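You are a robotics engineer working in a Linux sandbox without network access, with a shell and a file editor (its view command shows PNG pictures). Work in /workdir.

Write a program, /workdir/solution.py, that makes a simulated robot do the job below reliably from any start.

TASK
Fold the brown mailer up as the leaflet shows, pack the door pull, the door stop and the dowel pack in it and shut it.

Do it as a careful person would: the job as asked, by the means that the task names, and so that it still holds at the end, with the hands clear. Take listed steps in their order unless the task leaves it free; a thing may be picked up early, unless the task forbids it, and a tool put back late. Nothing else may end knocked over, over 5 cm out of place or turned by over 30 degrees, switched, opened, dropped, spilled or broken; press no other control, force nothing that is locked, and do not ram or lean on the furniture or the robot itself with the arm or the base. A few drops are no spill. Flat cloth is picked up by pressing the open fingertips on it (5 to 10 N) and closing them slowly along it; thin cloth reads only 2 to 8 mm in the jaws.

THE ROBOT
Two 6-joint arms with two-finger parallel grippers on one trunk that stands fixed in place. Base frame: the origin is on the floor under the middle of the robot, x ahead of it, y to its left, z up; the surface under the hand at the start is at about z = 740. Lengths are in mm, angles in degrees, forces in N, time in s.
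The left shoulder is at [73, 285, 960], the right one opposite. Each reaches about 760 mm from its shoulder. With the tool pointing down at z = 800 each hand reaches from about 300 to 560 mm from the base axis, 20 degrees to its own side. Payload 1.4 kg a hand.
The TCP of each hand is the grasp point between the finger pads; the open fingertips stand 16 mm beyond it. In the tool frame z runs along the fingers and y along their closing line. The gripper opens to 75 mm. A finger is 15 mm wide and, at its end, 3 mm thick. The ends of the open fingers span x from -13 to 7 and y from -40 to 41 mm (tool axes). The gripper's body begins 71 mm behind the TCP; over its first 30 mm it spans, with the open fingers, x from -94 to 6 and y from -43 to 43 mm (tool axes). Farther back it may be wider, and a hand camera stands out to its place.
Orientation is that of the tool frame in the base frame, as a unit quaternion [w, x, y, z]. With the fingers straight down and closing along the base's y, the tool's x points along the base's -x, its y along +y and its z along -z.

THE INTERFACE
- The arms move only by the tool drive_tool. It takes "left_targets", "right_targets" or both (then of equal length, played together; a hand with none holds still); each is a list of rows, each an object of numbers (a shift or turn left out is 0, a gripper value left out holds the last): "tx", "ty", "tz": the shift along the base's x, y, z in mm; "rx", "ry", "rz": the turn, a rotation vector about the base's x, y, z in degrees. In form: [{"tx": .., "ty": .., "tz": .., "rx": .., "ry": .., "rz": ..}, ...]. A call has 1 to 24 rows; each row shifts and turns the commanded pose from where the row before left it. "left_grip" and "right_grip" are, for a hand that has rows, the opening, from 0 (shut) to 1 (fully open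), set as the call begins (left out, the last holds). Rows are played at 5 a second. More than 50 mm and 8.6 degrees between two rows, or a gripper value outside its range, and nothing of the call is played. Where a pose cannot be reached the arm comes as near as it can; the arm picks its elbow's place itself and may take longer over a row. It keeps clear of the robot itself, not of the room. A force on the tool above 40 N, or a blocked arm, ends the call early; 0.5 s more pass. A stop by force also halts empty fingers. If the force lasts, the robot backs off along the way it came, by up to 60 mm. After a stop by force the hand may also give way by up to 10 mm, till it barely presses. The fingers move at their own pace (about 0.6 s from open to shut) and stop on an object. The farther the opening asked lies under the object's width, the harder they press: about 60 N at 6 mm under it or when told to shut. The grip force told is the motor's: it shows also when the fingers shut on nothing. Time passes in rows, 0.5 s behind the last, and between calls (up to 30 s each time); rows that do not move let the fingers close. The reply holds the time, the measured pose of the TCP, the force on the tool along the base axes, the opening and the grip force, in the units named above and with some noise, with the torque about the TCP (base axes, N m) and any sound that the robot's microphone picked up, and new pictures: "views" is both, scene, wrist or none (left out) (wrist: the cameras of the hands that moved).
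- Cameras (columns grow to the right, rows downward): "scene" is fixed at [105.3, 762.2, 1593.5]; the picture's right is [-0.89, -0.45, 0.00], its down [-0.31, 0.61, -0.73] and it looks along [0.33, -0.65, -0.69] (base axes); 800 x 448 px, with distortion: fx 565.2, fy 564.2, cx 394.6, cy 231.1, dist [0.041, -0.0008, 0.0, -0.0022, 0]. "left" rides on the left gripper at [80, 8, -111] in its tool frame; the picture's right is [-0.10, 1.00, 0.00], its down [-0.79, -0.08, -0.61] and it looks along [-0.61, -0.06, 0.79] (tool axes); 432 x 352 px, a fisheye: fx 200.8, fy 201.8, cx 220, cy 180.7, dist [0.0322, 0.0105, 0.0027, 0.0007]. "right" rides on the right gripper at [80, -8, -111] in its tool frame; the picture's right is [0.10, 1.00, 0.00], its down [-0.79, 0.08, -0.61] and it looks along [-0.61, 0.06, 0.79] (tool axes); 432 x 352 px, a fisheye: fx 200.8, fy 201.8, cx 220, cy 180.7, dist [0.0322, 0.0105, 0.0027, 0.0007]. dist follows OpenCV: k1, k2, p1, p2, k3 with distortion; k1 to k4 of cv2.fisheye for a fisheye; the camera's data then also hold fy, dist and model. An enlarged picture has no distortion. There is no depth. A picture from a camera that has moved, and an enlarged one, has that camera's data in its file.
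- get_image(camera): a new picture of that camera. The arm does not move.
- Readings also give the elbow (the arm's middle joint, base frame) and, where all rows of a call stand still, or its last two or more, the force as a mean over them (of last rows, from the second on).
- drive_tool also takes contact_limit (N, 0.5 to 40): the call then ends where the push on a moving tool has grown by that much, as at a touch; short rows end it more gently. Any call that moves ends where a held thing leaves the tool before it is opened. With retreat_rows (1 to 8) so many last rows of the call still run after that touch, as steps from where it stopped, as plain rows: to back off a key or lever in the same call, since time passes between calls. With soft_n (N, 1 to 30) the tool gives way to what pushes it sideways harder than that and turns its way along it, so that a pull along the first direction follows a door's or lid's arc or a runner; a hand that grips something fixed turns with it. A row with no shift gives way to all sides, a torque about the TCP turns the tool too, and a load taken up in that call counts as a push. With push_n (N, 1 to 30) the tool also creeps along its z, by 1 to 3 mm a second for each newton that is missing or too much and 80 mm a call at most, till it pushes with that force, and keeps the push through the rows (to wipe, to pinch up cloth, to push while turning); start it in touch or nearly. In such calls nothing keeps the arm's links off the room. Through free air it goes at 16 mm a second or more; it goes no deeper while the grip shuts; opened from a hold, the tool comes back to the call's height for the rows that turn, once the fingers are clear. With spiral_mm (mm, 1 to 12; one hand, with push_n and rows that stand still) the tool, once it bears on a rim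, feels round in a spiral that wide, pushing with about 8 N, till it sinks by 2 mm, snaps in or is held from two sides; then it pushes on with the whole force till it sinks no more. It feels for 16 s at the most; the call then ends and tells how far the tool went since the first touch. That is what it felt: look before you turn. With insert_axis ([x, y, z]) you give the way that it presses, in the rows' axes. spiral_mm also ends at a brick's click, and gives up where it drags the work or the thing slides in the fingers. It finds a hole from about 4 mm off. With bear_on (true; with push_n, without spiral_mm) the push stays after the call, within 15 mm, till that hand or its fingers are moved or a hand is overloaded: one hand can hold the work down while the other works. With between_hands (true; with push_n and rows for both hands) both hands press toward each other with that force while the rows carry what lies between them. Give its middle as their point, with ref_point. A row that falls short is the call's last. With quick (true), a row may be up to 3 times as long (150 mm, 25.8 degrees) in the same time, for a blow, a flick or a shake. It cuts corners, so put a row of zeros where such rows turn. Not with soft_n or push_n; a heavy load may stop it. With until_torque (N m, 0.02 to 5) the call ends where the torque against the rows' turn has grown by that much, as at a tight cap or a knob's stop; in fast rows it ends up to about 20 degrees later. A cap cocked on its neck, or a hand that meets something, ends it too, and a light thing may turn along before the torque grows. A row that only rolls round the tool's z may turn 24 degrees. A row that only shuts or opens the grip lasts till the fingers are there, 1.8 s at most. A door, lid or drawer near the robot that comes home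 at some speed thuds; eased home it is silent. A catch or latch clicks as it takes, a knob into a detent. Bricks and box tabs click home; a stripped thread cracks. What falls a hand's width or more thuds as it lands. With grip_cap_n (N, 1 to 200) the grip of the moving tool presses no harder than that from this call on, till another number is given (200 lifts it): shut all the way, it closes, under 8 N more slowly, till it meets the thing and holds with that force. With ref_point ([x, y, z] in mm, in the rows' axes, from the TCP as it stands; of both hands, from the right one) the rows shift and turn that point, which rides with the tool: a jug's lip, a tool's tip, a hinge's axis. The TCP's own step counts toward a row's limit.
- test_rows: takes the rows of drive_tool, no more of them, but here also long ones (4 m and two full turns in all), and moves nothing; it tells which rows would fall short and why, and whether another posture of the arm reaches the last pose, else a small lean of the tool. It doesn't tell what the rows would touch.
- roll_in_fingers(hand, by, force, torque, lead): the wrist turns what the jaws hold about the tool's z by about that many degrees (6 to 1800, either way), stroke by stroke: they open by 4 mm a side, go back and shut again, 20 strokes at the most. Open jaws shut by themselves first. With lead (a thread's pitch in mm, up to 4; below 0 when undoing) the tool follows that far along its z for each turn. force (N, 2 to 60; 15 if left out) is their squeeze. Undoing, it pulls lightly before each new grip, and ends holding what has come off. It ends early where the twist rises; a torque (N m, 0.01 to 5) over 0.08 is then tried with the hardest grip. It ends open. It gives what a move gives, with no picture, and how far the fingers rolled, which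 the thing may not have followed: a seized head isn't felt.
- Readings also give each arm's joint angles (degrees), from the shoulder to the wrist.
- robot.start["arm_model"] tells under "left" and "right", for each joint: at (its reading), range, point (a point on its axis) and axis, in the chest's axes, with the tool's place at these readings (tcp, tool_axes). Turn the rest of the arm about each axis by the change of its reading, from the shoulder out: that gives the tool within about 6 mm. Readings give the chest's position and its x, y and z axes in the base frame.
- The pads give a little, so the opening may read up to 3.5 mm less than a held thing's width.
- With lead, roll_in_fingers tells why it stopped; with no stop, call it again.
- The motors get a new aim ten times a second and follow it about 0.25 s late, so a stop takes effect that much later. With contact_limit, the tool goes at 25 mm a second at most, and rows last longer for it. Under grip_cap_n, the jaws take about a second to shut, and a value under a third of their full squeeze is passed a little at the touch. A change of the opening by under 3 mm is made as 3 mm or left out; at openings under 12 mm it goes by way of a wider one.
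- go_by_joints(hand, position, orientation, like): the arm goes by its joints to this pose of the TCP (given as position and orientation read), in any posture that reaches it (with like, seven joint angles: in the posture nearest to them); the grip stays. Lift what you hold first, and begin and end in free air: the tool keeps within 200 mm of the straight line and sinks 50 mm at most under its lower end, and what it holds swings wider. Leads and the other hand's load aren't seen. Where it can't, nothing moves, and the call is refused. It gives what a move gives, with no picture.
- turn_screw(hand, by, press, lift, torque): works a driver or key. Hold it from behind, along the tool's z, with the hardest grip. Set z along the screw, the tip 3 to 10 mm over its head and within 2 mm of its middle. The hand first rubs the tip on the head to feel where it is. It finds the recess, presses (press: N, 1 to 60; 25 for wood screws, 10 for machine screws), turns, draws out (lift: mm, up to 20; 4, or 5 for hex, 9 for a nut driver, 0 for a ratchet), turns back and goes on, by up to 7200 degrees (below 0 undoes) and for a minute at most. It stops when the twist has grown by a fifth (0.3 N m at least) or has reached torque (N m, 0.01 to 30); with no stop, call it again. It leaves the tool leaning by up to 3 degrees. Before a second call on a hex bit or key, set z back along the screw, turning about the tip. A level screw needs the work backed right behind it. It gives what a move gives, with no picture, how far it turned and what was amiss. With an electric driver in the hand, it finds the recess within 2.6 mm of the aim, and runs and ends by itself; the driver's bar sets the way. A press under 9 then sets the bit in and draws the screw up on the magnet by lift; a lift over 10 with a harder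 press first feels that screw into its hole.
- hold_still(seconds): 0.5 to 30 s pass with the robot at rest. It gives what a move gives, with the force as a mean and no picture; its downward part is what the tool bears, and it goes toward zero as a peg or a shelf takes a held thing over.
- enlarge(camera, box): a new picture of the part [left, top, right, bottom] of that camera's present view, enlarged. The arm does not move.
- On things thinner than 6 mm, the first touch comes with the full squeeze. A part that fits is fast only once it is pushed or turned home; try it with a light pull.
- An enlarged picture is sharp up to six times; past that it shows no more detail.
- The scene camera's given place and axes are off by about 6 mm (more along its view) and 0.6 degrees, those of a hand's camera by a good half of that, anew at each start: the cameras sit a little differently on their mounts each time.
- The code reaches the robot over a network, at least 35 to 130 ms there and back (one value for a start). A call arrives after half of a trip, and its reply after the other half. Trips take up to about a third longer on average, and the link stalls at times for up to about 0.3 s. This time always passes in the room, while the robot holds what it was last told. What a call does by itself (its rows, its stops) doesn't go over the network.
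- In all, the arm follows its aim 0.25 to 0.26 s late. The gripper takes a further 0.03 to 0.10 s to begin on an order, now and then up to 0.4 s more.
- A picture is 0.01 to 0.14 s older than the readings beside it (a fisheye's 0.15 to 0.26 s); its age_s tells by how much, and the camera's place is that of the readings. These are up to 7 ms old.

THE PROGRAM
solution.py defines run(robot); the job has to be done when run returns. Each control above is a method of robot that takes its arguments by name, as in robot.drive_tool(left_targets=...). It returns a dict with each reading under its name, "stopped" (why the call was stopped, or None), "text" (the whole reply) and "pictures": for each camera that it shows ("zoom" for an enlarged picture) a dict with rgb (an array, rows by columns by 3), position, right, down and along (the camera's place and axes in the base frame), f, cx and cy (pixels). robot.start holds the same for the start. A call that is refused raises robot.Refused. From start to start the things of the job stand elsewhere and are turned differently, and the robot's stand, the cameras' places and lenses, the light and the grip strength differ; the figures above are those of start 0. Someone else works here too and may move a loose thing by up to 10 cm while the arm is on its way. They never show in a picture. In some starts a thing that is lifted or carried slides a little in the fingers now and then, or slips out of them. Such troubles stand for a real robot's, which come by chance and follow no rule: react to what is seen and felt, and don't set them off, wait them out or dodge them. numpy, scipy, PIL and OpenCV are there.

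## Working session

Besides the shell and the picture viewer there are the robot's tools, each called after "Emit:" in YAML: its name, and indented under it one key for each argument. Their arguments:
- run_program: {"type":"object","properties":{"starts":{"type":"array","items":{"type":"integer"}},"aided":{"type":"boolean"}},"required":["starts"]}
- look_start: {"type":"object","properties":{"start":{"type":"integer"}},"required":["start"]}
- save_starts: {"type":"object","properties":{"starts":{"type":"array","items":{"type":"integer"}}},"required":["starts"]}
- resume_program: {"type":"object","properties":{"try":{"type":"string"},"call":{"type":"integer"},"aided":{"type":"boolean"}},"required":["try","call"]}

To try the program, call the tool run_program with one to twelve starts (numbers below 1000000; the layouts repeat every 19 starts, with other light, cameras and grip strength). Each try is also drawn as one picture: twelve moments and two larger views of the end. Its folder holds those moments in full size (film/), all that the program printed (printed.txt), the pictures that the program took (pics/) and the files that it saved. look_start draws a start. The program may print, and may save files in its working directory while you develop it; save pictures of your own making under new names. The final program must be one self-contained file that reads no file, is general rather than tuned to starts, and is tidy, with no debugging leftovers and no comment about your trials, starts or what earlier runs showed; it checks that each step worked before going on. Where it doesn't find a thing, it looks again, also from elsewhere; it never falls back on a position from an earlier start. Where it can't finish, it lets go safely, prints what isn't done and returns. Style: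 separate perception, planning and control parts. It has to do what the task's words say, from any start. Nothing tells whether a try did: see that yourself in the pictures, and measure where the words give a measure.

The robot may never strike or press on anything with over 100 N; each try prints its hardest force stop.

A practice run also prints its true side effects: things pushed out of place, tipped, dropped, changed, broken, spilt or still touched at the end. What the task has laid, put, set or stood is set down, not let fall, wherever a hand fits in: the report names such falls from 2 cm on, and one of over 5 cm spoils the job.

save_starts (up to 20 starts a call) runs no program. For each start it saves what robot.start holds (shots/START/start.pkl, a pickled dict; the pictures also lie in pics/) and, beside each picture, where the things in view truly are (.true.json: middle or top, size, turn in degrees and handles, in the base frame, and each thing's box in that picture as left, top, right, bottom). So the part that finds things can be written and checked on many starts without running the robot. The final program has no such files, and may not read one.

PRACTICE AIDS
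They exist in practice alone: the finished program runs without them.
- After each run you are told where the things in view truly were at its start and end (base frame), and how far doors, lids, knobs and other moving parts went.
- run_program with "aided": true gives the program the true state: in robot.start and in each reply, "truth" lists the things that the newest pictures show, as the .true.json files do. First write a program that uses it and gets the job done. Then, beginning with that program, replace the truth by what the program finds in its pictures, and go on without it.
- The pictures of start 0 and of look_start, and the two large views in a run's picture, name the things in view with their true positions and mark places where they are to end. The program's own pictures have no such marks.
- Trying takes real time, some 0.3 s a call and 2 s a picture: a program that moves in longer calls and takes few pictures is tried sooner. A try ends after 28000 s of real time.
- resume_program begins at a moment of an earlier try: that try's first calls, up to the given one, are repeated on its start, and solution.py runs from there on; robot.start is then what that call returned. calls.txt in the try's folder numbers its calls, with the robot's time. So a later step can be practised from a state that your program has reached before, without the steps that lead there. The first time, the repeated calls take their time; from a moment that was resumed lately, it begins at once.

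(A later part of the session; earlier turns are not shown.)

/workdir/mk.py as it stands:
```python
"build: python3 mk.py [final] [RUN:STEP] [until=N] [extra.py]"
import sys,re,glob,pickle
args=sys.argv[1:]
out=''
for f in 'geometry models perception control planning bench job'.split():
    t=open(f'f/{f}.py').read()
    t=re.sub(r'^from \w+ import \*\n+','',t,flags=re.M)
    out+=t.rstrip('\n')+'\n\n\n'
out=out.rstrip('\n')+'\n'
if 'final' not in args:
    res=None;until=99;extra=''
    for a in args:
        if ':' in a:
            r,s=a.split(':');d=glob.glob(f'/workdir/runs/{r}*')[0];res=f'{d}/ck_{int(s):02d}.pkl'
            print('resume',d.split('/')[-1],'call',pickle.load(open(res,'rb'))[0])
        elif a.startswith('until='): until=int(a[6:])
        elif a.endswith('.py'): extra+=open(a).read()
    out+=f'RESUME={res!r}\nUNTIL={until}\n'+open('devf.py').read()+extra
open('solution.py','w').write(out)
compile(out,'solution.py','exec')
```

```bash
cd /workdir; cat devf.py
```

```text
import pickle as _pk, sys as _sys, types as _types, traceback as _tb, time as _time
np.set_printoptions(precision=1,suppress=True,linewidth=200)
_m=_types.ModuleType('sol');_sys.modules['sol']=_m
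for _k,_v in list(globals().items()):
    if isinstance(_v,(type,_types.FunctionType)) and getattr(_v,'__module__',None)==Job.__module__ and _v is not Job:
        _v.__module__='sol';setattr(_m,_k,_v)
Job.__module__='sol';_m.Job=Job
D=_types.SimpleNamespace(n=0,t=0,tie=None,truth=[],job=None)
def say(*a):
    with open('dbg.txt','a') as f: print(f'[{D.n}]',*[round(float(x),1) if isinstance(x,float) else x for x in a],file=f)
def pname(n): return n.replace('brown mailer ','').replace(' wall top',' top').replace(' wall','').replace('lid wing','wing').replace('tuck flap','tuck')
def short(n): return n.replace('left ','L').replace('right ','R').replace('front ear','fe').replace('back ear','be').replace('outer','o').replace('inner','i').replace('top','t').replace('wing','w')
class Tape:
    def __init__(s,robot):
        s.r=robot;s.Refused=robot.Refused;s.f=open('tape.pkl','wb');s.start=robot.start;_pk.dump(s.start,s.f)
    def __getattr__(s,name):
        def call(**k):
            try:r=dict(getattr(s.r,name)(**k))
            except s.Refused as e:r=str(e)
            D.n+=1;_pk.dump((name,k,r,D.n),s.f);s.f.flush()
            if isinstance(r,str):
                say('REFUSED',name,r[:200]);raise s.Refused(r)
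            D.t=r.get('t',D.t)
            if r.get('pictures'):D.truth=r.get('truth',[])
            if r.get('stopped') or 'short' in r['text']:say('STOP',r.get('stopped'),[l[:200] for l in r['text'].split('\n') if 'short' in l])
            for l in r['text'].split('\n'):
                if 'heard' in l: say('SOUND',l[:150])
            return r
        return call
def cal(p): return D.tie[1].point(D.tie[0].local(p))
def truebox():
    T=D.truth;F={pname(t['name']):t['now'] for t in T if 'now' in t}
    for t in T:
        if t['name']=='brown mailer' and D.tie:
            p=cal(t['centre']);return Mailer(p[0],p[1],t['yaw']+D.tie[1].yaw-D.tie[0].yaw,F),F,t
    return None,F,None
def truth(tag=''):
    b,F,t=truebox()
    say(tag,'TRUE',b and f'{b.x:.0f} {b.y:.0f} {wrap(b.yaw):.1f} tilt {t["tilt"]}',' '.join(f'{short(k)}={v:.0f}' for k,v in sorted(F.items()) if abs(v)>1.5))
def wares():
    b=truebox()[0]
    for t in D.truth:
        if t['name'] in WARES and D.tie:
            p=cal(t['centre']);say('   true',t['name'],p,'yaw',t['yaw'],'tilt',t['tilt'],*(['in box',b.local(p),wrap(t['yaw']+D.tie[1].yaw-D.tie[0].yaw-b.yaw)] if b and np.abs(b.local(p)[:2]).max()<110 else []))
def scene(tag=''):
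    D.job.robot.get_image(camera='scene');truth(tag)
def show(a,tag=''):
    p,R=a.pose();p0,R0=a.planned();b=D.job.box;say(tag,a.name[0],'tip',b.local(p),'err',(p-p0)@b.rot,to_rotvec(R@R0.T)@b.rot,'gap',a.gap)
def wrapm(cls,name,after=None,before=None):
    old=getattr(cls,name)
    def new(s,*a,**k):
        x=before and before(s,*a,**k)
        r=old(s,*a,**k)
        after and after(s,r,x,*a,**k)
        return r
    setattr(cls,name,new)
def _tie(s,*a):
    t=[t for t in D.truth if t['name']=='brown mailer']
    if not t and 'truth' in s.robot.start: s.robot.get_image(camera='scene');t=[t for t in D.truth if t['name']=='brown mailer']
    if t: D.tie=Mailer(*t[0]['centre'][:2],t[0]['yaw']),s.box;say('tie',s.box.origin-D.tie[0].origin,wrap(s.box.yaw-D.tie[0].yaw))
wrapm(Job,'calibrate',_tie)
_fit=MailerFit.__init__
def _fit2(s,*a,**k):_fit(s,*a,**k);D.fits.append(s.quality)
MailerFit.__init__=_fit2;D.fits=[]
def _abs0(s,view):
    D.fits=[]
    with open(f'ab_{D.n:04d}.pkl','wb') as f:_pk.dump((s.box,[_lean(v) for v in [*s.views[-2:],view]],{**dict.fromkeys(s.loose(),7),**s.doubts},s.shift,truebox()[:2]),f)
def _lean(v):
    v=copy.copy(v)
    for k in('logs','yellowness','redness','brightness'):v.__dict__.pop(k,None)
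    return v
def _abs(s,ok,x,view):
    b,F,t=truebox();e=s.box
    txt=' '.join(f'{short(k)}={e.folds[k]:.0f}'+(f'({F[k]:.0f})' if k in F else '') for k in PANELS if k not in s.locked and (abs(e.folds[k])>4 or abs(F.get(k,0))>4) or k in F and abs(F[k]-e.folds[k])>6)
    say('see' if ok else 'NOT SEEN',*[f'{short(k)}/{s.lead_of.get(k,-1):.0f}' for k,v in s.doubts.items() if v>=20],'q',' '.join(f'{q:.2f}' for q in D.fits),f'{e.x:.0f} {e.y:.0f} {wrap(e.yaw):.0f}',*(['d',b.local(e.origin)[:2],wrap(e.yaw-b.yaw)] if b else []),txt)
wrapm(Job,'absorb',_abs,_abs0)
_cand=Job.candidates
def _cand2(s,views,name,near=None):
    r=_cand(s,views,name,near)
    if _sys._getframe(1).f_code.co_name=='take':say('hover:');_ware(s,r[0] if r else None,0)
    return r
Job.candidates=_cand2
def _ware(s,w,x,*a):
    if not w:return say('ware not seen')
    t=[t for t in D.truth if t['name']==w.name]
    say('ware',w.name,f'{w.x:.0f} {w.y:.0f} {wrap(w.yaw):.0f} lie {w.lie}',*(['d',w.local(cal(t[0]['centre']))[:2],wrap(w.yaw-t[0]['yaw']-D.tie[1].yaw+D.tie[0].yaw)] if t and D.tie else []))
wrapm(Job,'close_look',_ware)
wrapm(Job,'transfer',before=lambda s,arm,ware,way:say('transfer',arm.name,ware.name,f'cost {way.cost:.0f}',*([f'end {way.end} tilt {way.tilt} lean {way.lean} put {way.put_lean} to {way.goal.x:.0f} {way.goal.y:.0f} {wrap(way.goal.yaw):.0f}'] if way.cost<1e9 else [])))
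wrapm(Job,'look_round',lambda s,*a:say('spots',' '.join(f'{short(k)}({b.x:.0f},{b.y:.0f},{b.yaw:.0f})' for k,b in s.layout.spots.items()),'table',s.table.low,s.table.high,{k:(round(w.x),round(w.y)) for k,w in s.wares.items()}))
def _rec(s,panels):
    e=_sys.exc_info()[1]
    if e:
        say('SETBACK',e,[f'{f.name}:{f.lineno}' for f in _tb.extract_tb(e.__traceback__)][1:-1]);[show(a) for a in s.arms if s.box];scene();wares()
        D.setbacks+=1
        if D.setbacks>MAXSET: raise SystemExit
wrapm(Job,'recover',before=_rec);D.setbacks=0;MAXSET=7
_attempt=Job.attempt
def _att(s,step,panels):
    i=D.i;D.i+=1
    if i<D.first:return None
    if i>UNTIL: raise SystemExit
    r,s.robot=s.robot,None
    s.views=[_lean(v) for v in s.views]
    with open(f'ck_{i:02d}.pkl','wb') as f:_pk.dump((D.n,_pk.dumps((s.__dict__,D.tie))),f)
    s.robot=r
    say(f'== {i} {D.names[i]}  t={D.t:.0f} cpu={_time.process_time()-D.cpu:.0f}')
    out=_attempt(s,step,panels)
    if 'pack' in D.names[i] or 'shut' in D.names[i]: scene();wares()
    say('done',*[f'{a.name[0]}drift' for a in s.arms if a.adrift]) if any(a.adrift for a in s.arms) else 0
    return out
Job.attempt=_att
_init=Job.__init__
def _init2(s,robot):
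    _init(s,robot);D.job=s;D.i=D.first=0;D.cpu=_time.process_time()
    if RESUME:
        D.n,b=_pk.load(open(RESUME,'rb'));d,D.tie=_pk.loads(b);D.first=int(RESUME[-6:-4])
        d['robot']=robot
        for a,new in zip(d['arms'],s.arms):
            for k,v in new.__dict__.items():a.__dict__.setdefault(k,v)
        s.__dict__.update(d)
    D.names=[x[0] for x in s.steps()]
Job.__init__=_init2
_run=run
def run(robot):
    r=Tape(robot)
    if RESUME: r.start=_pk.load(open(RESUME.rsplit('/',1)[0]+'/tape.pkl','rb'));r.f.seek(0);r.f.truncate();_pk.dump(r.start,r.f)
    try:_run(r);say(f'END t={D.t:.0f}')
    except SystemExit: say('cut short')
    except Exception: say('CRASH',_tb.format_exc()[-1200:])
```

```bash
cd /workdir; python3 mk.py; cat f/job.py
```

```text
from bench import *

TRIES = 4


class Job(Bench):
    """The steps of the job; each looks at how things stand, does what is missing and checks the outcome."""

    def __init__(self, robot):
        super().__init__(robot)
        self.layout = self.holder = self.stop_side = None

    def steps(self):
        """What is to be done, how, and the panels that are worked on."""
        left, right = self.arms
        steps = [('find the mailer', self.calibrate, []), ('look over the table', self.look_round, [])]
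        steps += [(f'move the {name} out of the way', partial(self.clear_away, name), []) for name in WARES]
        steps += [('slide the mailer into reach', self.slide_blank, []),
                  ('lift the front wall', partial(self.lift_wall, 'front'), ['front']),
                  ('lift the back wall', partial(self.lift_wall, 'back'), ['back', 'base+back']),
                  ('fold the back wall up', self.fold_back_wall, ['back', 'base+back']),
                  ('fold the front wall up', self.fold_front_wall, ['front'])]
        steps += [(f'fold the {arm.name} {wall} ear in', partial(self.fold_ear, arm, wall), [f'{arm.name} {wall} ear'])
                  for arm in (right, left) for wall in ('back', 'front')]
        for arm in (left, right):
            panels = [f'{arm.name} {panel}' for panel in ('outer', 'top', 'inner')]
            steps += [(f'roll the {arm.name} side wall over and click it home', partial(self.fold_side, arm), panels)]
        steps += [(f'pack the {name}', partial(self.pack, name), []) for name in WARES]
        return steps + [('shut the lid', self.close_box, ['lid', 'tuck', 'left wing', 'right wing'])]

    def attempt(self, step, panels):
        """Try a step a few times; gives what went wrong in the end, or None."""
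        for _ in range(TRIES):
            try:
                return step()
            except Setback as setback:
                trouble = str(setback)
                self.recover(panels)
        return trouble

    def recover(self, panels):
        """Free both hands and forget what was believed about the mailer's looser parts."""
        for arm in self.arms:
            arm.cancel()
        arms = sorted(self.arms, key=lambda arm: arm is self.holder)
        self.holder = None
        for move, arm in product((self.back_away, self.rest), arms):
            try:
                move(arm)
            except Setback:
                arm.cancel()
        if self.box:
            self.expect(shift=25)
            self.doubt({**dict.fromkeys(self.loose(), 25), **dict.fromkeys(panels, 90)})

    def look_round(self):
        views = self.survey(self.arms)
        self.table = TableMap(views, self.box)
        for name in WARES:
            self.wares.update((name, ware) for ware in self.candidates(views, name)[:1])
        for name in WARES.keys() - self.wares.keys():
            self.locate(name)
        self.layout = Layout(self.table, *self.arms)

    def ground(self):
        """The ground that the work still needs."""
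        if self.locked:
            return self.box.cloud()
        path = slide_path(self.box, self.layout.spots['walls'], self.arms, self.table)
        nooks = [box.point(NOOKS + 35 * NOOK_MOUTHS) for box in path[::2] if len(path) > 3]
        return np.vstack([self.layout.ground, *nooks, *(box.cloud()[::3] for box in path[::2])])

    def in_the_way(self, ware):
        return cKDTree(self.ground()[:, :2]).query(ware.cloud()[:, :2])[0].min() < 18

    def clear_away(self, name):
        if name not in self.wares or self.in_the_way(self.wares[name]):
            ware = self.within_reach(name)
            if self.in_the_way(ware):
                self.park(ware)

    def within_reach(self, name):
        """Find a ware, and draw it nearer with a fingertip if it lies too far off to be gripped well."""
        ware = self.locate(name)
        arm, others = self.nearer(ware), self.obstacles(but=name)
        far = np.linalg.norm(ware.origin - arm.base) > 520
        shift = far and Transfer(arm, ware, [(0, ware)], cKDTree(others)).taking > 8 and drawn_in(ware, arm, others)
        if not isinstance(shift, np.ndarray):
            return ware
        place = ware.point(ware.grip + (ware.height + 4) * UP)
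        arm.open(15)
        self.travel(arm, place + 40 * UP, leaning(heading(place - arm.base), 40))
        self.press_on(arm, place, 4)
        arm.line(place + shift, force=2.2 * unit(shift) - 4 * UP, speed=60)
        self.go(still=1)
        arm.relax(2)
        arm.shift(60 * UP)
        self.go()
        self.wares[name] = ware.at(*(ware.origin + shift)[:2], ware.yaw)
        return self.locate(name)

    def park(self, ware):
        arm, others = self.nearer(ware), self.obstacles(but=ware.name)
        goals = parked(ware, arm, self.ground(), others, self.table)
        self.transfer(arm, ware, Transfer(arm, ware, goals, cKDTree(others)))

    def pack(self, name):
        self.let_go_of_wall()
        self.inspect(self.right)
        for _ in range(2):
            ware = self.within_reach(name)
            arm, goals = self.nearer(ware), [(0, goal) for goal in packed(ware, self.box, self.stop_side)]
            way = Transfer(arm, ware, goals, cKDTree(self.obstacles(but=name)), (0, 6, -6, 12, -12, 17, -17, 22, -22))
            if way.cost < 45:
                break
            self.park(ware)
        self.transfer(arm, ware, way)
        del self.wares[name]
        if name == 'door stop':
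            self.stop_side = np.sign(self.box.local(way.goal.origin)[0])

    def transfer(self, arm, ware, way):
        """Take a ware and set it down; if it cannot be brought to its goal, put it back."""
        require(way.cost < 150, f'the {ware.name} cannot be reached')
        ware = self.take(arm, ware, way)
        try:
            self.set_down(arm, way.goal, way, way.put_lean)
        except Setback:
            self.wares[ware.name] = ware
            arm.cancel()
            if self.holds(arm, ware):
                self.put_back(arm, ware, way)
            raise
        finally:
            arm.cargo = arm.cargo[:0]

    def put_back(self, arm, ware, way):
        """Return a ware to where it lay, or else lower it till it rests on whatever is below."""
        try:
            self.back_away(arm)
            self.set_down(arm, ware, way, way.lean)
        except Setback:
            arm.cancel()
            if self.holds(arm, ware):
                arm.shift((TABLE + 10 - arm.planned()[0][2]) * UP, speed=30)
                self.go(still=2)

    def take(self, arm, ware, way):
        """Look at a ware once more from right above, grip it and lift it; gives where it lay."""
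        gap = opening(ware, way.lean)
        place, rot = ware_grip(ware, way.end, way.tilt, way.lean, gap)
        arm.open(gap)
        self.travel(arm, place + 50 * UP, rot)
        self.go(still=3)
        seen = next(iter(self.candidates([self.shoot(arm)], ware.name, ware)), ware)
        self.wares[ware.name], spin = seen, wrap(seen.yaw - ware.yaw, 180)
        require(np.linalg.norm(seen.origin - ware.origin) < 22 and abs(spin) < 15, f'the {ware.name} has been moved')
        ware = ware.at(seen.x, seen.y, ware.yaw + spin)
        place, rot = ware_grip(ware, way.end, way.tilt, way.lean, gap)
        arm.line(place + 25 * UP, rot, speed=60)
        self.settle(arm)
        arm.line(place, speed=30)
        self.go(still=1)
        arm.open(0)
        self.go(still=8, grip_cap_n=ware.squeeze)
        require(self.holds(arm, ware), f'the fingers missed the {ware.name}')
        held = ware.at(ware.x, ware.y, ware.yaw, TABLE + 35)
        arm.line(place + 15 * UP, speed=40)
        arm.line(*ware_grip(held, way.end, way.tilt), speed=70)
        self.go(still=2)
        require(self.holds(arm, ware), f'the {ware.name} slipped out of the fingers')
        del self.wares[ware.name]
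        points = (held.cloud()[::3] - 8 * UP - arm.chain.pose(arm.wanted)[0]) @ arm.planned()[1]
        arm.cargo = np.c_[points, np.full(len(points), 8)]
        return ware

    @staticmethod
    def holds(arm, ware):
        return abs(arm.gap - ware.width) < 0.25 * ware.width + 4

    def set_down(self, arm, ware, way, lean):
        place, rot = ware_release(ware, way.end, way.tilt, lean)
        back = unit(UP - 0.25 * rot[:, 2] * [1, 1, 0])
        above = place + back * (35 if ware.origin[2] == TABLE else 100)
        self.travel(arm, above, rot)
        self.settle(arm)
        arm.line(place + 22 * back, speed=70)
        arm.line(place - UP, speed=25)
        arm.line(force=-2 * UP, rows=2)
        self.go(still=1)
        require(self.holds(arm, ware), f'the {ware.name} slipped out of the fingers')
        require(arm.pose()[0][2] < place[2] + 22, f'the {ware.name} does not go down')
        self.wares[ware.name] = ware
        arm.relax(2)
        arm.open(min(JAW, arm.gap + 8))
        self.go(still=4)
        arm.cargo = arm.cargo[:0]
        arm.line(place + 25 * back, speed=50)
        arm.line(above + 15 * UP, speed=90)
        self.go()

    def slide_blank(self, tolerance=24):
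        """Slide the blank to its spot, stroke by stroke, between two fingertips that stand on the table."""
        goal = self.layout.spots['walls']
        for _ in range(8):
            self.rest(self.left)
            box = self.inspect(self.right)
            if box.apart(goal) < tolerance:
                return
            self.stroke(*plan_stroke(slide_path(box, goal, self.arms, self.table), self.arms, self.table))
        raise Setback('the mailer does not follow the fingers')

    def stroke(self, nooks, path):
        def spots(box, off):
            return zip(self.arms, box.point(NOOKS[nooks] + off * NOOK_MOUTHS[nooks]), box.point(NOOKS[nooks[::-1]]))

        for arm, place, _ in list(spots(self.box, 18))[::-1]:
            arm.open(0)
            self.travel(arm, place + 70 * UP, pressing(arm, place))
            self.go(grip_cap_n=FIRM)
        box = self.glance(self.right)
        for arm, place, _ in spots(box, 18):
            self.press_on(arm, place, 3)
        self.go()
        for arm, place, facing in spots(box, 0):
            arm.line(place, force=3.5 * unit(facing - place) - 3 * UP, speed=25)
        self.go()
        for before, after in zip(path, path[1:]):
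            for (arm, place, facing), (_, last, _) in zip(spots(after, 0), spots(before, 0)):
                arm.row(place, pressing(arm, place), 2 * unit(place - last) + 2 * unit(facing - place) - 3 * UP)
        self.go(still=2)
        self.box = path[-1]
        self.expect(shift=30)
        for arm, place, _ in spots(self.box, 5):
            arm.line(place, force=NO_FORCE, rows=3)
            arm.shift(90 * UP)
        self.go()

    def lift_wall(self, wall):
        """Crease a flat wall so that it stands a little open, and a finger gets under it."""
        arm, least = self.right, {'front': 17, 'back': 11}[wall]
        self.slide_blank(50)
        box = self.inspect(arm, wall)
        if box.folds[wall] >= least:
            return
        pinch = wall_pinch(box, wall, self.table)
        arm.use()
        arm.open(JAW)
        self.travel(arm, pinch.pose(box, -9)[0] + 70 * UP, pinch.tool(box, -9))
        box = self.glance(arm)
        edge, out = box.point((*pinch.edge, 0)), box.rot @ pinch.outward
        arm.use(out, JAW)
        arm.line(edge + pinch.slack * out + 10 * UP, pinch.tool(box, -9), speed=70)
        self.settle(arm)
        arm.line(edge + pinch.slack * out - UP, speed=20)
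        arm.line(force=-3 * UP, rows=2)
        self.go(still=1)
        arm.line(edge - 3 * out - UP, force=-3 * UP - 3 * out, speed=15)
        self.go(still=1)
        crease = edge + out * ((arm.pose()[0] - edge) @ out - JAW) + UP
        arm.use(-out, JAW)
        arm.line(crease, pinch.tool(box, -5), NO_FORCE, rows=3)
        arm.press(-21 * UP)
        self.go(still=1)
        arm.open(pinch.shut)
        self.go(still=5, grip_cap_n=14)
        arm.use(-out)
        arm.line(crease, pinch.tool(box, Pinch.TILT), spin=20)
        self.go(still=15)
        arm.open(JAW)
        self.go(still=2)
        arm.relax()
        arm.line(crease + 30 * UP)
        arm.line(crease + 110 * UP, pinch.tool(box, 10), spin=45)
        self.go()
        if wall == 'front':
            self.expect({'front': 25}, 27, 25)
        else:
            self.expect({'base': 0, 'back': 0}, 0, 25)
            self.doubt({'back': 35, 'base+back': 35, 'right back ear': 15})
        require(self.inspect(arm, wall).folds[wall] >= least, f'the {wall} wall did not stay lifted')

    def sweep(self, arm, push, box, start, end, like=None):
        """Queue a push that turns a panel, or the way back from it; a hand that holds the front wall answers it."""
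        for angle in np.linspace(start, end, 1 + int(abs(end - start) / (5 if end > start else 8)))[1:]:
            place, rot, force = push.at(box, angle, like and max(like, angle))
            arm.line(place, rot, force * (1 if end > start else 0.3))
            while self.holder and len(self.holder.queue) < len(arm.queue):
                self.holder.brace(-arm.force, place)

    def fold_back_wall(self):
        left, right = self.arms
        if self.inspect(right).folds['back'] >= 76:
            return
        for wall, least in (('front', 10), ('back', 8)):
            if self.box.folds[wall] < least:
                self.lift_wall(wall)
        self.slide_blank(70)
        box = self.box
        start = box.folds['back']
        place, rot, _ = BACK_PUSH.at(box.folded({'base': 0}), start)
        right.use()
        right.open(0)
        self.travel(right, place + 120 * UP + 70 * box.rot @ U, rot)
        self.go(grip_cap_n=FIRM)
        left.open(0)
        self.travel(left, base_hold(box, 'back')[0] + 130 * UP, base_hold(box, 'back')[1])
        self.press_on(left, base_hold(self.glance(left), 'back')[0], 14)
        self.go()
        self.box = self.box.folded({'base': 0})
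        self.expect({'back': start}, 10, 25)
        self.doubts.pop('base+back', None)
        box = self.glance(right, 45)
        start = box.folds['back']
        place, rot, _ = BACK_PUSH.at(box, start)
        right.line(place + 70 * box.rot @ U, rot)
        right.line(place, speed=60)
        self.sweep(right, BACK_PUSH, box, start, 127)
        self.go(still=1)
        left.relax()
        for shift in RETREAT:
            left.line(base_hold(box, 'back')[0] + box.rot @ shift)
        self.go()
        for angle, force in ((135, 3), (143, 7), (149, 12), (154, 16)):
            place, rot, into = BACK_PUSH.at(box, angle)
            right.line(place, rot, force * unit(unit(into) - 2 * UP), rows=3)
        self.go(still=5)
        for _ in range(6):
            right.stiffen()
            right.brace()
            self.go(still=3)
        right.line(*BACK_PUSH.at(box, 140), rows=4)
        self.sweep(right, BACK_PUSH, box, 140, 70, like=110)
        right.shift(box.rot @ (120, 40, 60), force=NO_FORCE)
        self.go()
        self.expect({'back': 86}, 25, 20)
        self.doubt({'left back ear': 30, 'right back ear': 30})
        require(self.inspect(right, 'back').folds['back'] >= 76, 'the back wall did not stay up')

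    def fold_front_wall(self):
        left, right = self.arms
        box = self.inspect(right)
        if box.folds['front'] >= 70:
            return
        start = box.folds['front'] - 6
        place, rot, _ = FRONT_PUSH.at(box, start)
        place[2] = max(place[2], TABLE + 5)
        left.use()
        left.open(0)
        self.travel(left, place + box.rot @ (-15, -35, 0), rot)
        self.go(grip_cap_n=FIRM)
        right.use()
        right.open(0)
        self.travel(right, box.point((55, -5, 70)), base_hold(box, 'front')[1])
        box = self.glance(right)
        self.press_on(right, base_hold(box, 'front')[0], 15)
        self.go()
        left.line(place, speed=50)
        self.sweep(left, FRONT_PUSH, box, max(start, 17), 149)
        self.go(still=1)
        self.wait(7)
        self.sweep(left, FRONT_PUSH, box, 149, 70)
        left.shift(box.rot @ (-20, -30, 70), force=NO_FORCE)
        self.go()
        right.relax()
        right.line(box.point((45, 10, 40)))
        right.line(box.point((70, -25, 105)))
        self.go()
        self.expect({'front': 82}, 25)
        self.rest(right)
        require(self.inspect(left, 'front').folds['front'] >= 70, 'the front wall did not stay up')

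    def hold_wall(self, arm, spot):
        """Have an arm grip the front wall, take the mailer to a spot by it and hold it down there."""
        if self.holder is not arm:
            self.let_go_of_wall()
            self.rest(self.other(arm))
            self.approach(arm, *wall_grip(self.inspect(arm), arm), 40)
            arm.line(*wall_grip(self.glance(arm), arm), speed=60)
            self.go(still=1)
            self.holder = arm
            self.nip([arm], FIRM)
        goal = self.layout.spots[spot].folded({**self.box.folds, 'front': 90 if self.locked else 86})
        arm.relax(2)
        self.lead({arm: 'front'}, goal, 4 + int(self.box.apart(goal) / 8))
        self.settle(arm)
        arm.line(force=-9 * UP, rows=3)
        arm.brace()
        self.go()

    def let_go_of_wall(self):
        if self.holder:
            arm, self.holder = self.holder, None
            self.release(arm, 40, 60)
            self.go()
            self.expect()

    def fold_ear(self, arm, wall):
        push = ear_push(arm, wall)
        self.hold_wall(self.other(arm), f'{arm.name} back ear' if wall == 'back' else f'{arm.name} side')
        box = self.inspect(arm, push.panel)
        if box.folds[push.panel] >= 68:
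            return
        start = box.folds[push.panel] - 14
        self.approach(arm, *push.at(box, start)[:2], 0, 35)
        self.go(grip_cap_n=FIRM)
        arm.line(*push.at(box, start)[:2], speed=60)
        self.settle(arm, 4)
        self.sweep(arm, push, box, start, 142)
        self.go(still=1)
        self.wait(6)
        self.sweep(arm, push, box, 142, 70, like=90)
        arm.shift(Half(box, arm.side).way(50, 0, 60), force=NO_FORCE)
        self.holder.brace()
        self.go()
        self.expect({push.panel: 84}, 25)
        if not self.locked:
            self.doubt({'back': 20})
        require(self.inspect(arm, push.panel).folds[push.panel] >= 68, 'the ear did not stay in')

    def right_back_wall(self, arm):
        """Set the back wall upright by pressing its ear down, or the side wall would jam on that ear."""
        box, ear = self.box, f'{arm.name} back ear'
        self.approach(arm, *back_ear_grip(box, arm), 28, 50)
        arm.line(*back_ear_grip(box, arm), speed=60)
        self.go(still=1)
        self.nip([arm], 10)
        for part in np.linspace(0, 1, 8)[1:]:
            state = box.toward(box.folded({'back': 88}), part)
            state = state.folded({ear: np.interp(part, [0, 0.5], [box.folds[ear], 88])})
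            arm.line(*back_ear_grip(state, arm), min(1, 2 * part) * (box.rot @ -V - 5 * UP))
        self.go(still=2)
        self.release(arm, 28, 60)
        self.go()
        self.expect({'back': 87, ear: 87}, 12)

    def rolled(self, arm):
        folds = self.inspect(arm, f'{arm.name} outer').folds
        return folds[f'{arm.name} outer'] > 70 and folds[f'{arm.name} inner'] > 60

    def fold_side(self, arm):
        if self.holder or not self.rolled(arm):
            self.roll_side(arm)
        require(self.rolled(arm), 'the side wall did not stay over')
        self.click_side(arm)

    def roll_side(self, arm):
        """Lift the side flap with a fingertip, roll it over the ears and squeeze the double wall."""
        holder, self.clicks = self.other(arm), 0
        self.hold_wall(holder, f'{arm.name} side')
        box = self.inspect(arm, f'{arm.name} back ear')
        if not self.locked:
            self.right_back_wall(arm)
        half, level = Half(box, arm.side), holder.planned()
        arm.use()
        arm.open(0)
        self.travel(arm, half.at(290, ROLL_V, 25), roll_tool(half, 30))
        self.go(grip_cap_n=FIRM)
        tip, edge = turn(box.rot @ V, 5 * arm.side), half.at(-108, 0, 0)
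        holder.line(edge + tip @ (level[0] - edge), tip @ level[1], 2 * UP, rows=5)
        arm.line(half.at(280, ROLL_V, 8), speed=40)
        self.go(still=2)
        arm.line(half.at(238, ROLL_V, 7), speed=50)
        self.go()
        holder.line(*level, NO_FORCE, rows=5)
        holder.line(force=-9 * UP, rows=2)
        holder.brace()
        opened = 0
        for u, z, dip, gap, outward, upward in ROLL_PATH:
            if gap != opened:
                self.go()
                arm.open(gap)
                self.go(still=3)
                arm.use(half.way(-1, 0, 1), gap)
                opened = gap
            arm.line(half.at(u, ROLL_V, z), roll_tool(half, dip), half.way(outward, 0, upward), speed=50, spin=25)
        self.go(still=2)
        arm.use(half.way(-1, 0, 0), 24)
        arm.open(0)
        arm.line(half.at(100, ROLL_V, 17), force=-2 * UP, rows=4)
        self.go(still=7, grip_cap_n=20)
        arm.line(force=-10 * UP, rows=3)
        self.go(still=3)
        arm.open(0)
        self.go(still=5, grip_cap_n=4)
        arm.relax()
        arm.open(44)
        self.go(still=3)
        arm.use()
        arm.line(half.at(105, ROLL_V - 15, 105), roll_tool(half, 85), speed=80)
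        self.go()
        self.expect({f'{arm.name} {panel}': angle for panel, angle in
                     (('outer', 90), ('top', 78), ('inner', 100), ('front ear', 90), ('back ear', 90))}, 8)
        self.expect({'front': 89, 'back': 89}, 5)
        self.let_go_of_wall()
        self.rest(holder)

    def click_side(self, arm):
        """Press on the top of the double wall till its two tabs have clicked into their slots."""
        for v in (-5, -35, 25):
            half = Half(self.inspect(arm, f'{arm.name} outer'), arm.side)
            arm.use()
            arm.open(0)
            self.travel(arm, *top_press(half, v, 95))
            self.settle(arm)
            arm.line(top_press(half, v, 76)[0], speed=20)
            arm.line(force=-17 * UP, rows=5)
            self.go(still=3)
            arm.relax()
            arm.line(top_press(half, v - 10, 130)[0])
            self.go()
            if self.clicks >= 2:
                break
        require(self.clicks, 'the tabs did not click')
        folds = {name: angle for name, angle in OPEN_BOX.items() if name.startswith((arm.name, 'front', 'back'))}
        self.expect(folds)
        self.locked |= folds.keys()

    def close_box(self):
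        self.rest(self.left)
        self.expect()
        self.doubt({'left wing': 25, 'right wing': 25})
        folds = self.inspect(self.right, 'lid').folds
        if folds['lid'] < 48:
            self.fold_wings()
        if folds['tuck'] < 25:
            self.carry_by_tuck()
        if not tuck_inside(self.box):
            self.fold_tuck()
        self.press_lid()

    def leave_wing(self, arm):
        self.release(arm, 22, 0)
        arm.shift(5 * UP, 27, speed=80)
        arm.shift(Half(self.box, arm.side).way(70, 0, 30), 30,
                  rot=turn(self.box.rot @ U, -12) @ arm.planned()[1], speed=80)
        self.go()

    def fold_wings(self):
        """Fold both wings and lower the lid till they are inside; the left hand keeps hold of its wing."""
        left, right = self.arms
        box, wings = self.box, {arm: f'{arm.name} wing' for arm in self.arms}
        for arm in (right, left):
            self.approach(arm, *wing_grip(box, arm), 32)
            self.go()
        box = self.glance(left)
        for arm in self.arms:
            arm.line(*wing_grip(box, arm), speed=60)
        self.go(still=1)
        self.nip(self.arms, 20)
        self.lead(wings, box.folded(wings_at(96, box.folds['lid'])), 16, ease=False)
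        self.go(still=2)
        self.lead(wings, box.folded(wings_at(96, 39)), 10, ease=False)
        self.go(still=2)
        self.lead(wings, self.layout.spots['handover'].folded({**box.folds, **wings_at(90, 40)}), 12)
        self.go(still=3)
        left.brace()
        self.go()
        self.leave_wing(right)
        self.doubt({'lid': 10, 'tuck': 20})

    def carry_by_tuck(self):
        """Take the lid by the end of its tuck, and turn the box so that the left hand can get at the tuck's side."""
        left, right = self.arms
        self.approach(right, *tuck_end_grip(self.box), 34, 45)
        box = self.glance(right)
        right.line(*tuck_end_grip(box), speed=60)
        self.go(still=1)
        self.nip([right], 20)
        if left.gripping:
            self.leave_wing(left)
        self.lead({right: 'tuck'}, box.folded({'lid': 62, 'tuck': 0}), 8)
        self.go(still=3)
        self.lead({right: 'tuck'}, self.layout.spots['tuck'].folded({**box.folds, 'lid': 79, 'tuck': 0}), 20)
        self.go(still=3)

    def fold_tuck(self):
        """Fold the tuck by its side against a fingertip on the lid, and bring it in behind the front wall."""
        left, right = self.arms
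        box = self.box
        if not right.gripping:
            self.rest(right)
        self.approach(left, *tuck_side_grip(box), 30, 45)
        if right.gripping:
            place = riding(tuck_side_grip(box), right.planned()[::-1], right.pose()[::-1])[0]
        else:
            box = self.glance(left)
            place = tuck_side_grip(box)[0]
        left.line(place - 45 * left.planned()[1][:, 2])
        self.settle(left)
        left.line(place, speed=50)
        self.go(still=2)
        self.nip([left], FIRM)
        if right.gripping:
            self.release(right, 22, 36)
            self.go()
        left.line(*tuck_side_grip(box), rows=2)
        place, rot, into = lid_touch(box, -15, 36, 2)
        self.approach(right, place, rot, 0, 40)
        right.line(place + 8 * UP, speed=60)
        right.line(place, speed=20)
        right.line(force=3 * into, rows=3)
        self.go(still=1)
        path = tuck_path(box)
        for first, last in zip(path, path[1:]):
            rows = 9 if np.abs(last - first).max() > 12 else 6
            for i in range(1, rows + 1):
                lid, tuck, pull, hold = first + i / rows * (last - first)
                state = box.folded({'lid': lid, 'tuck': tuck})
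                place, rot, into = lid_touch(state, -15, 36, 2)
                right.line(place, rot, hold * into)
                left.line(*tuck_side_grip(state), -pull * into, spin=60)
                if i % 3 == 0:
                    self.go(still=1)
                    left.stiffen()
        left.line(*tuck_side_grip(box.folded({'lid': 65, 'tuck': 101})), rows=3)
        left.relax()
        right.line(force=2 * into, rows=5)
        self.go(still=2)
        left.open(12)
        self.go(still=3)
        left.shift(back=40, speed=60)
        self.go(still=2)
        right.relax(2)
        right.shift(back=60)
        self.go()
        self.expect({'lid': 66, 'tuck': 102}, 25, 20)

    def press_lid(self):
        left, right = self.arms
        self.rest(left)
        box = self.inspect(right, 'lid')
        require(tuck_inside(box), 'the tuck did not go in')
        start = box.folds['lid']
        self.travel(right, *lid_touch(box, 0, 100, 30)[:2])
        right.line(lid_touch(box, 0, 100, 3)[0], speed=60)
        for lid in np.linspace(start, 91, 6)[1:]:
            right.line(lid_touch(box.folded({'lid': lid}), 0, 100, 1.5)[0], force=-3 * UP, speed=40)
        right.line(force=-9 * UP, rows=3)
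        self.go(still=3)
        right.relax()
        right.shift(70 * UP, speed=60)
        self.go()
        self.expect({'lid': 90, 'tuck': 90}, 30)
        require(self.inspect(right, 'lid').folds['lid'] > 84, 'the lid did not stay shut')


def run(robot):
    job = Job(robot)
    steps = job.steps()
    for i, (what, step, panels) in enumerate(steps):
        trouble = job.attempt(step, panels)
        if trouble:
            print(f'Stopped, because {trouble}. Not done: ' + '; '.join(what for what, _, _ in steps[i:]) + '.')
            return
    job.recover([])
    print('The mailer is folded, packed and shut.')
```

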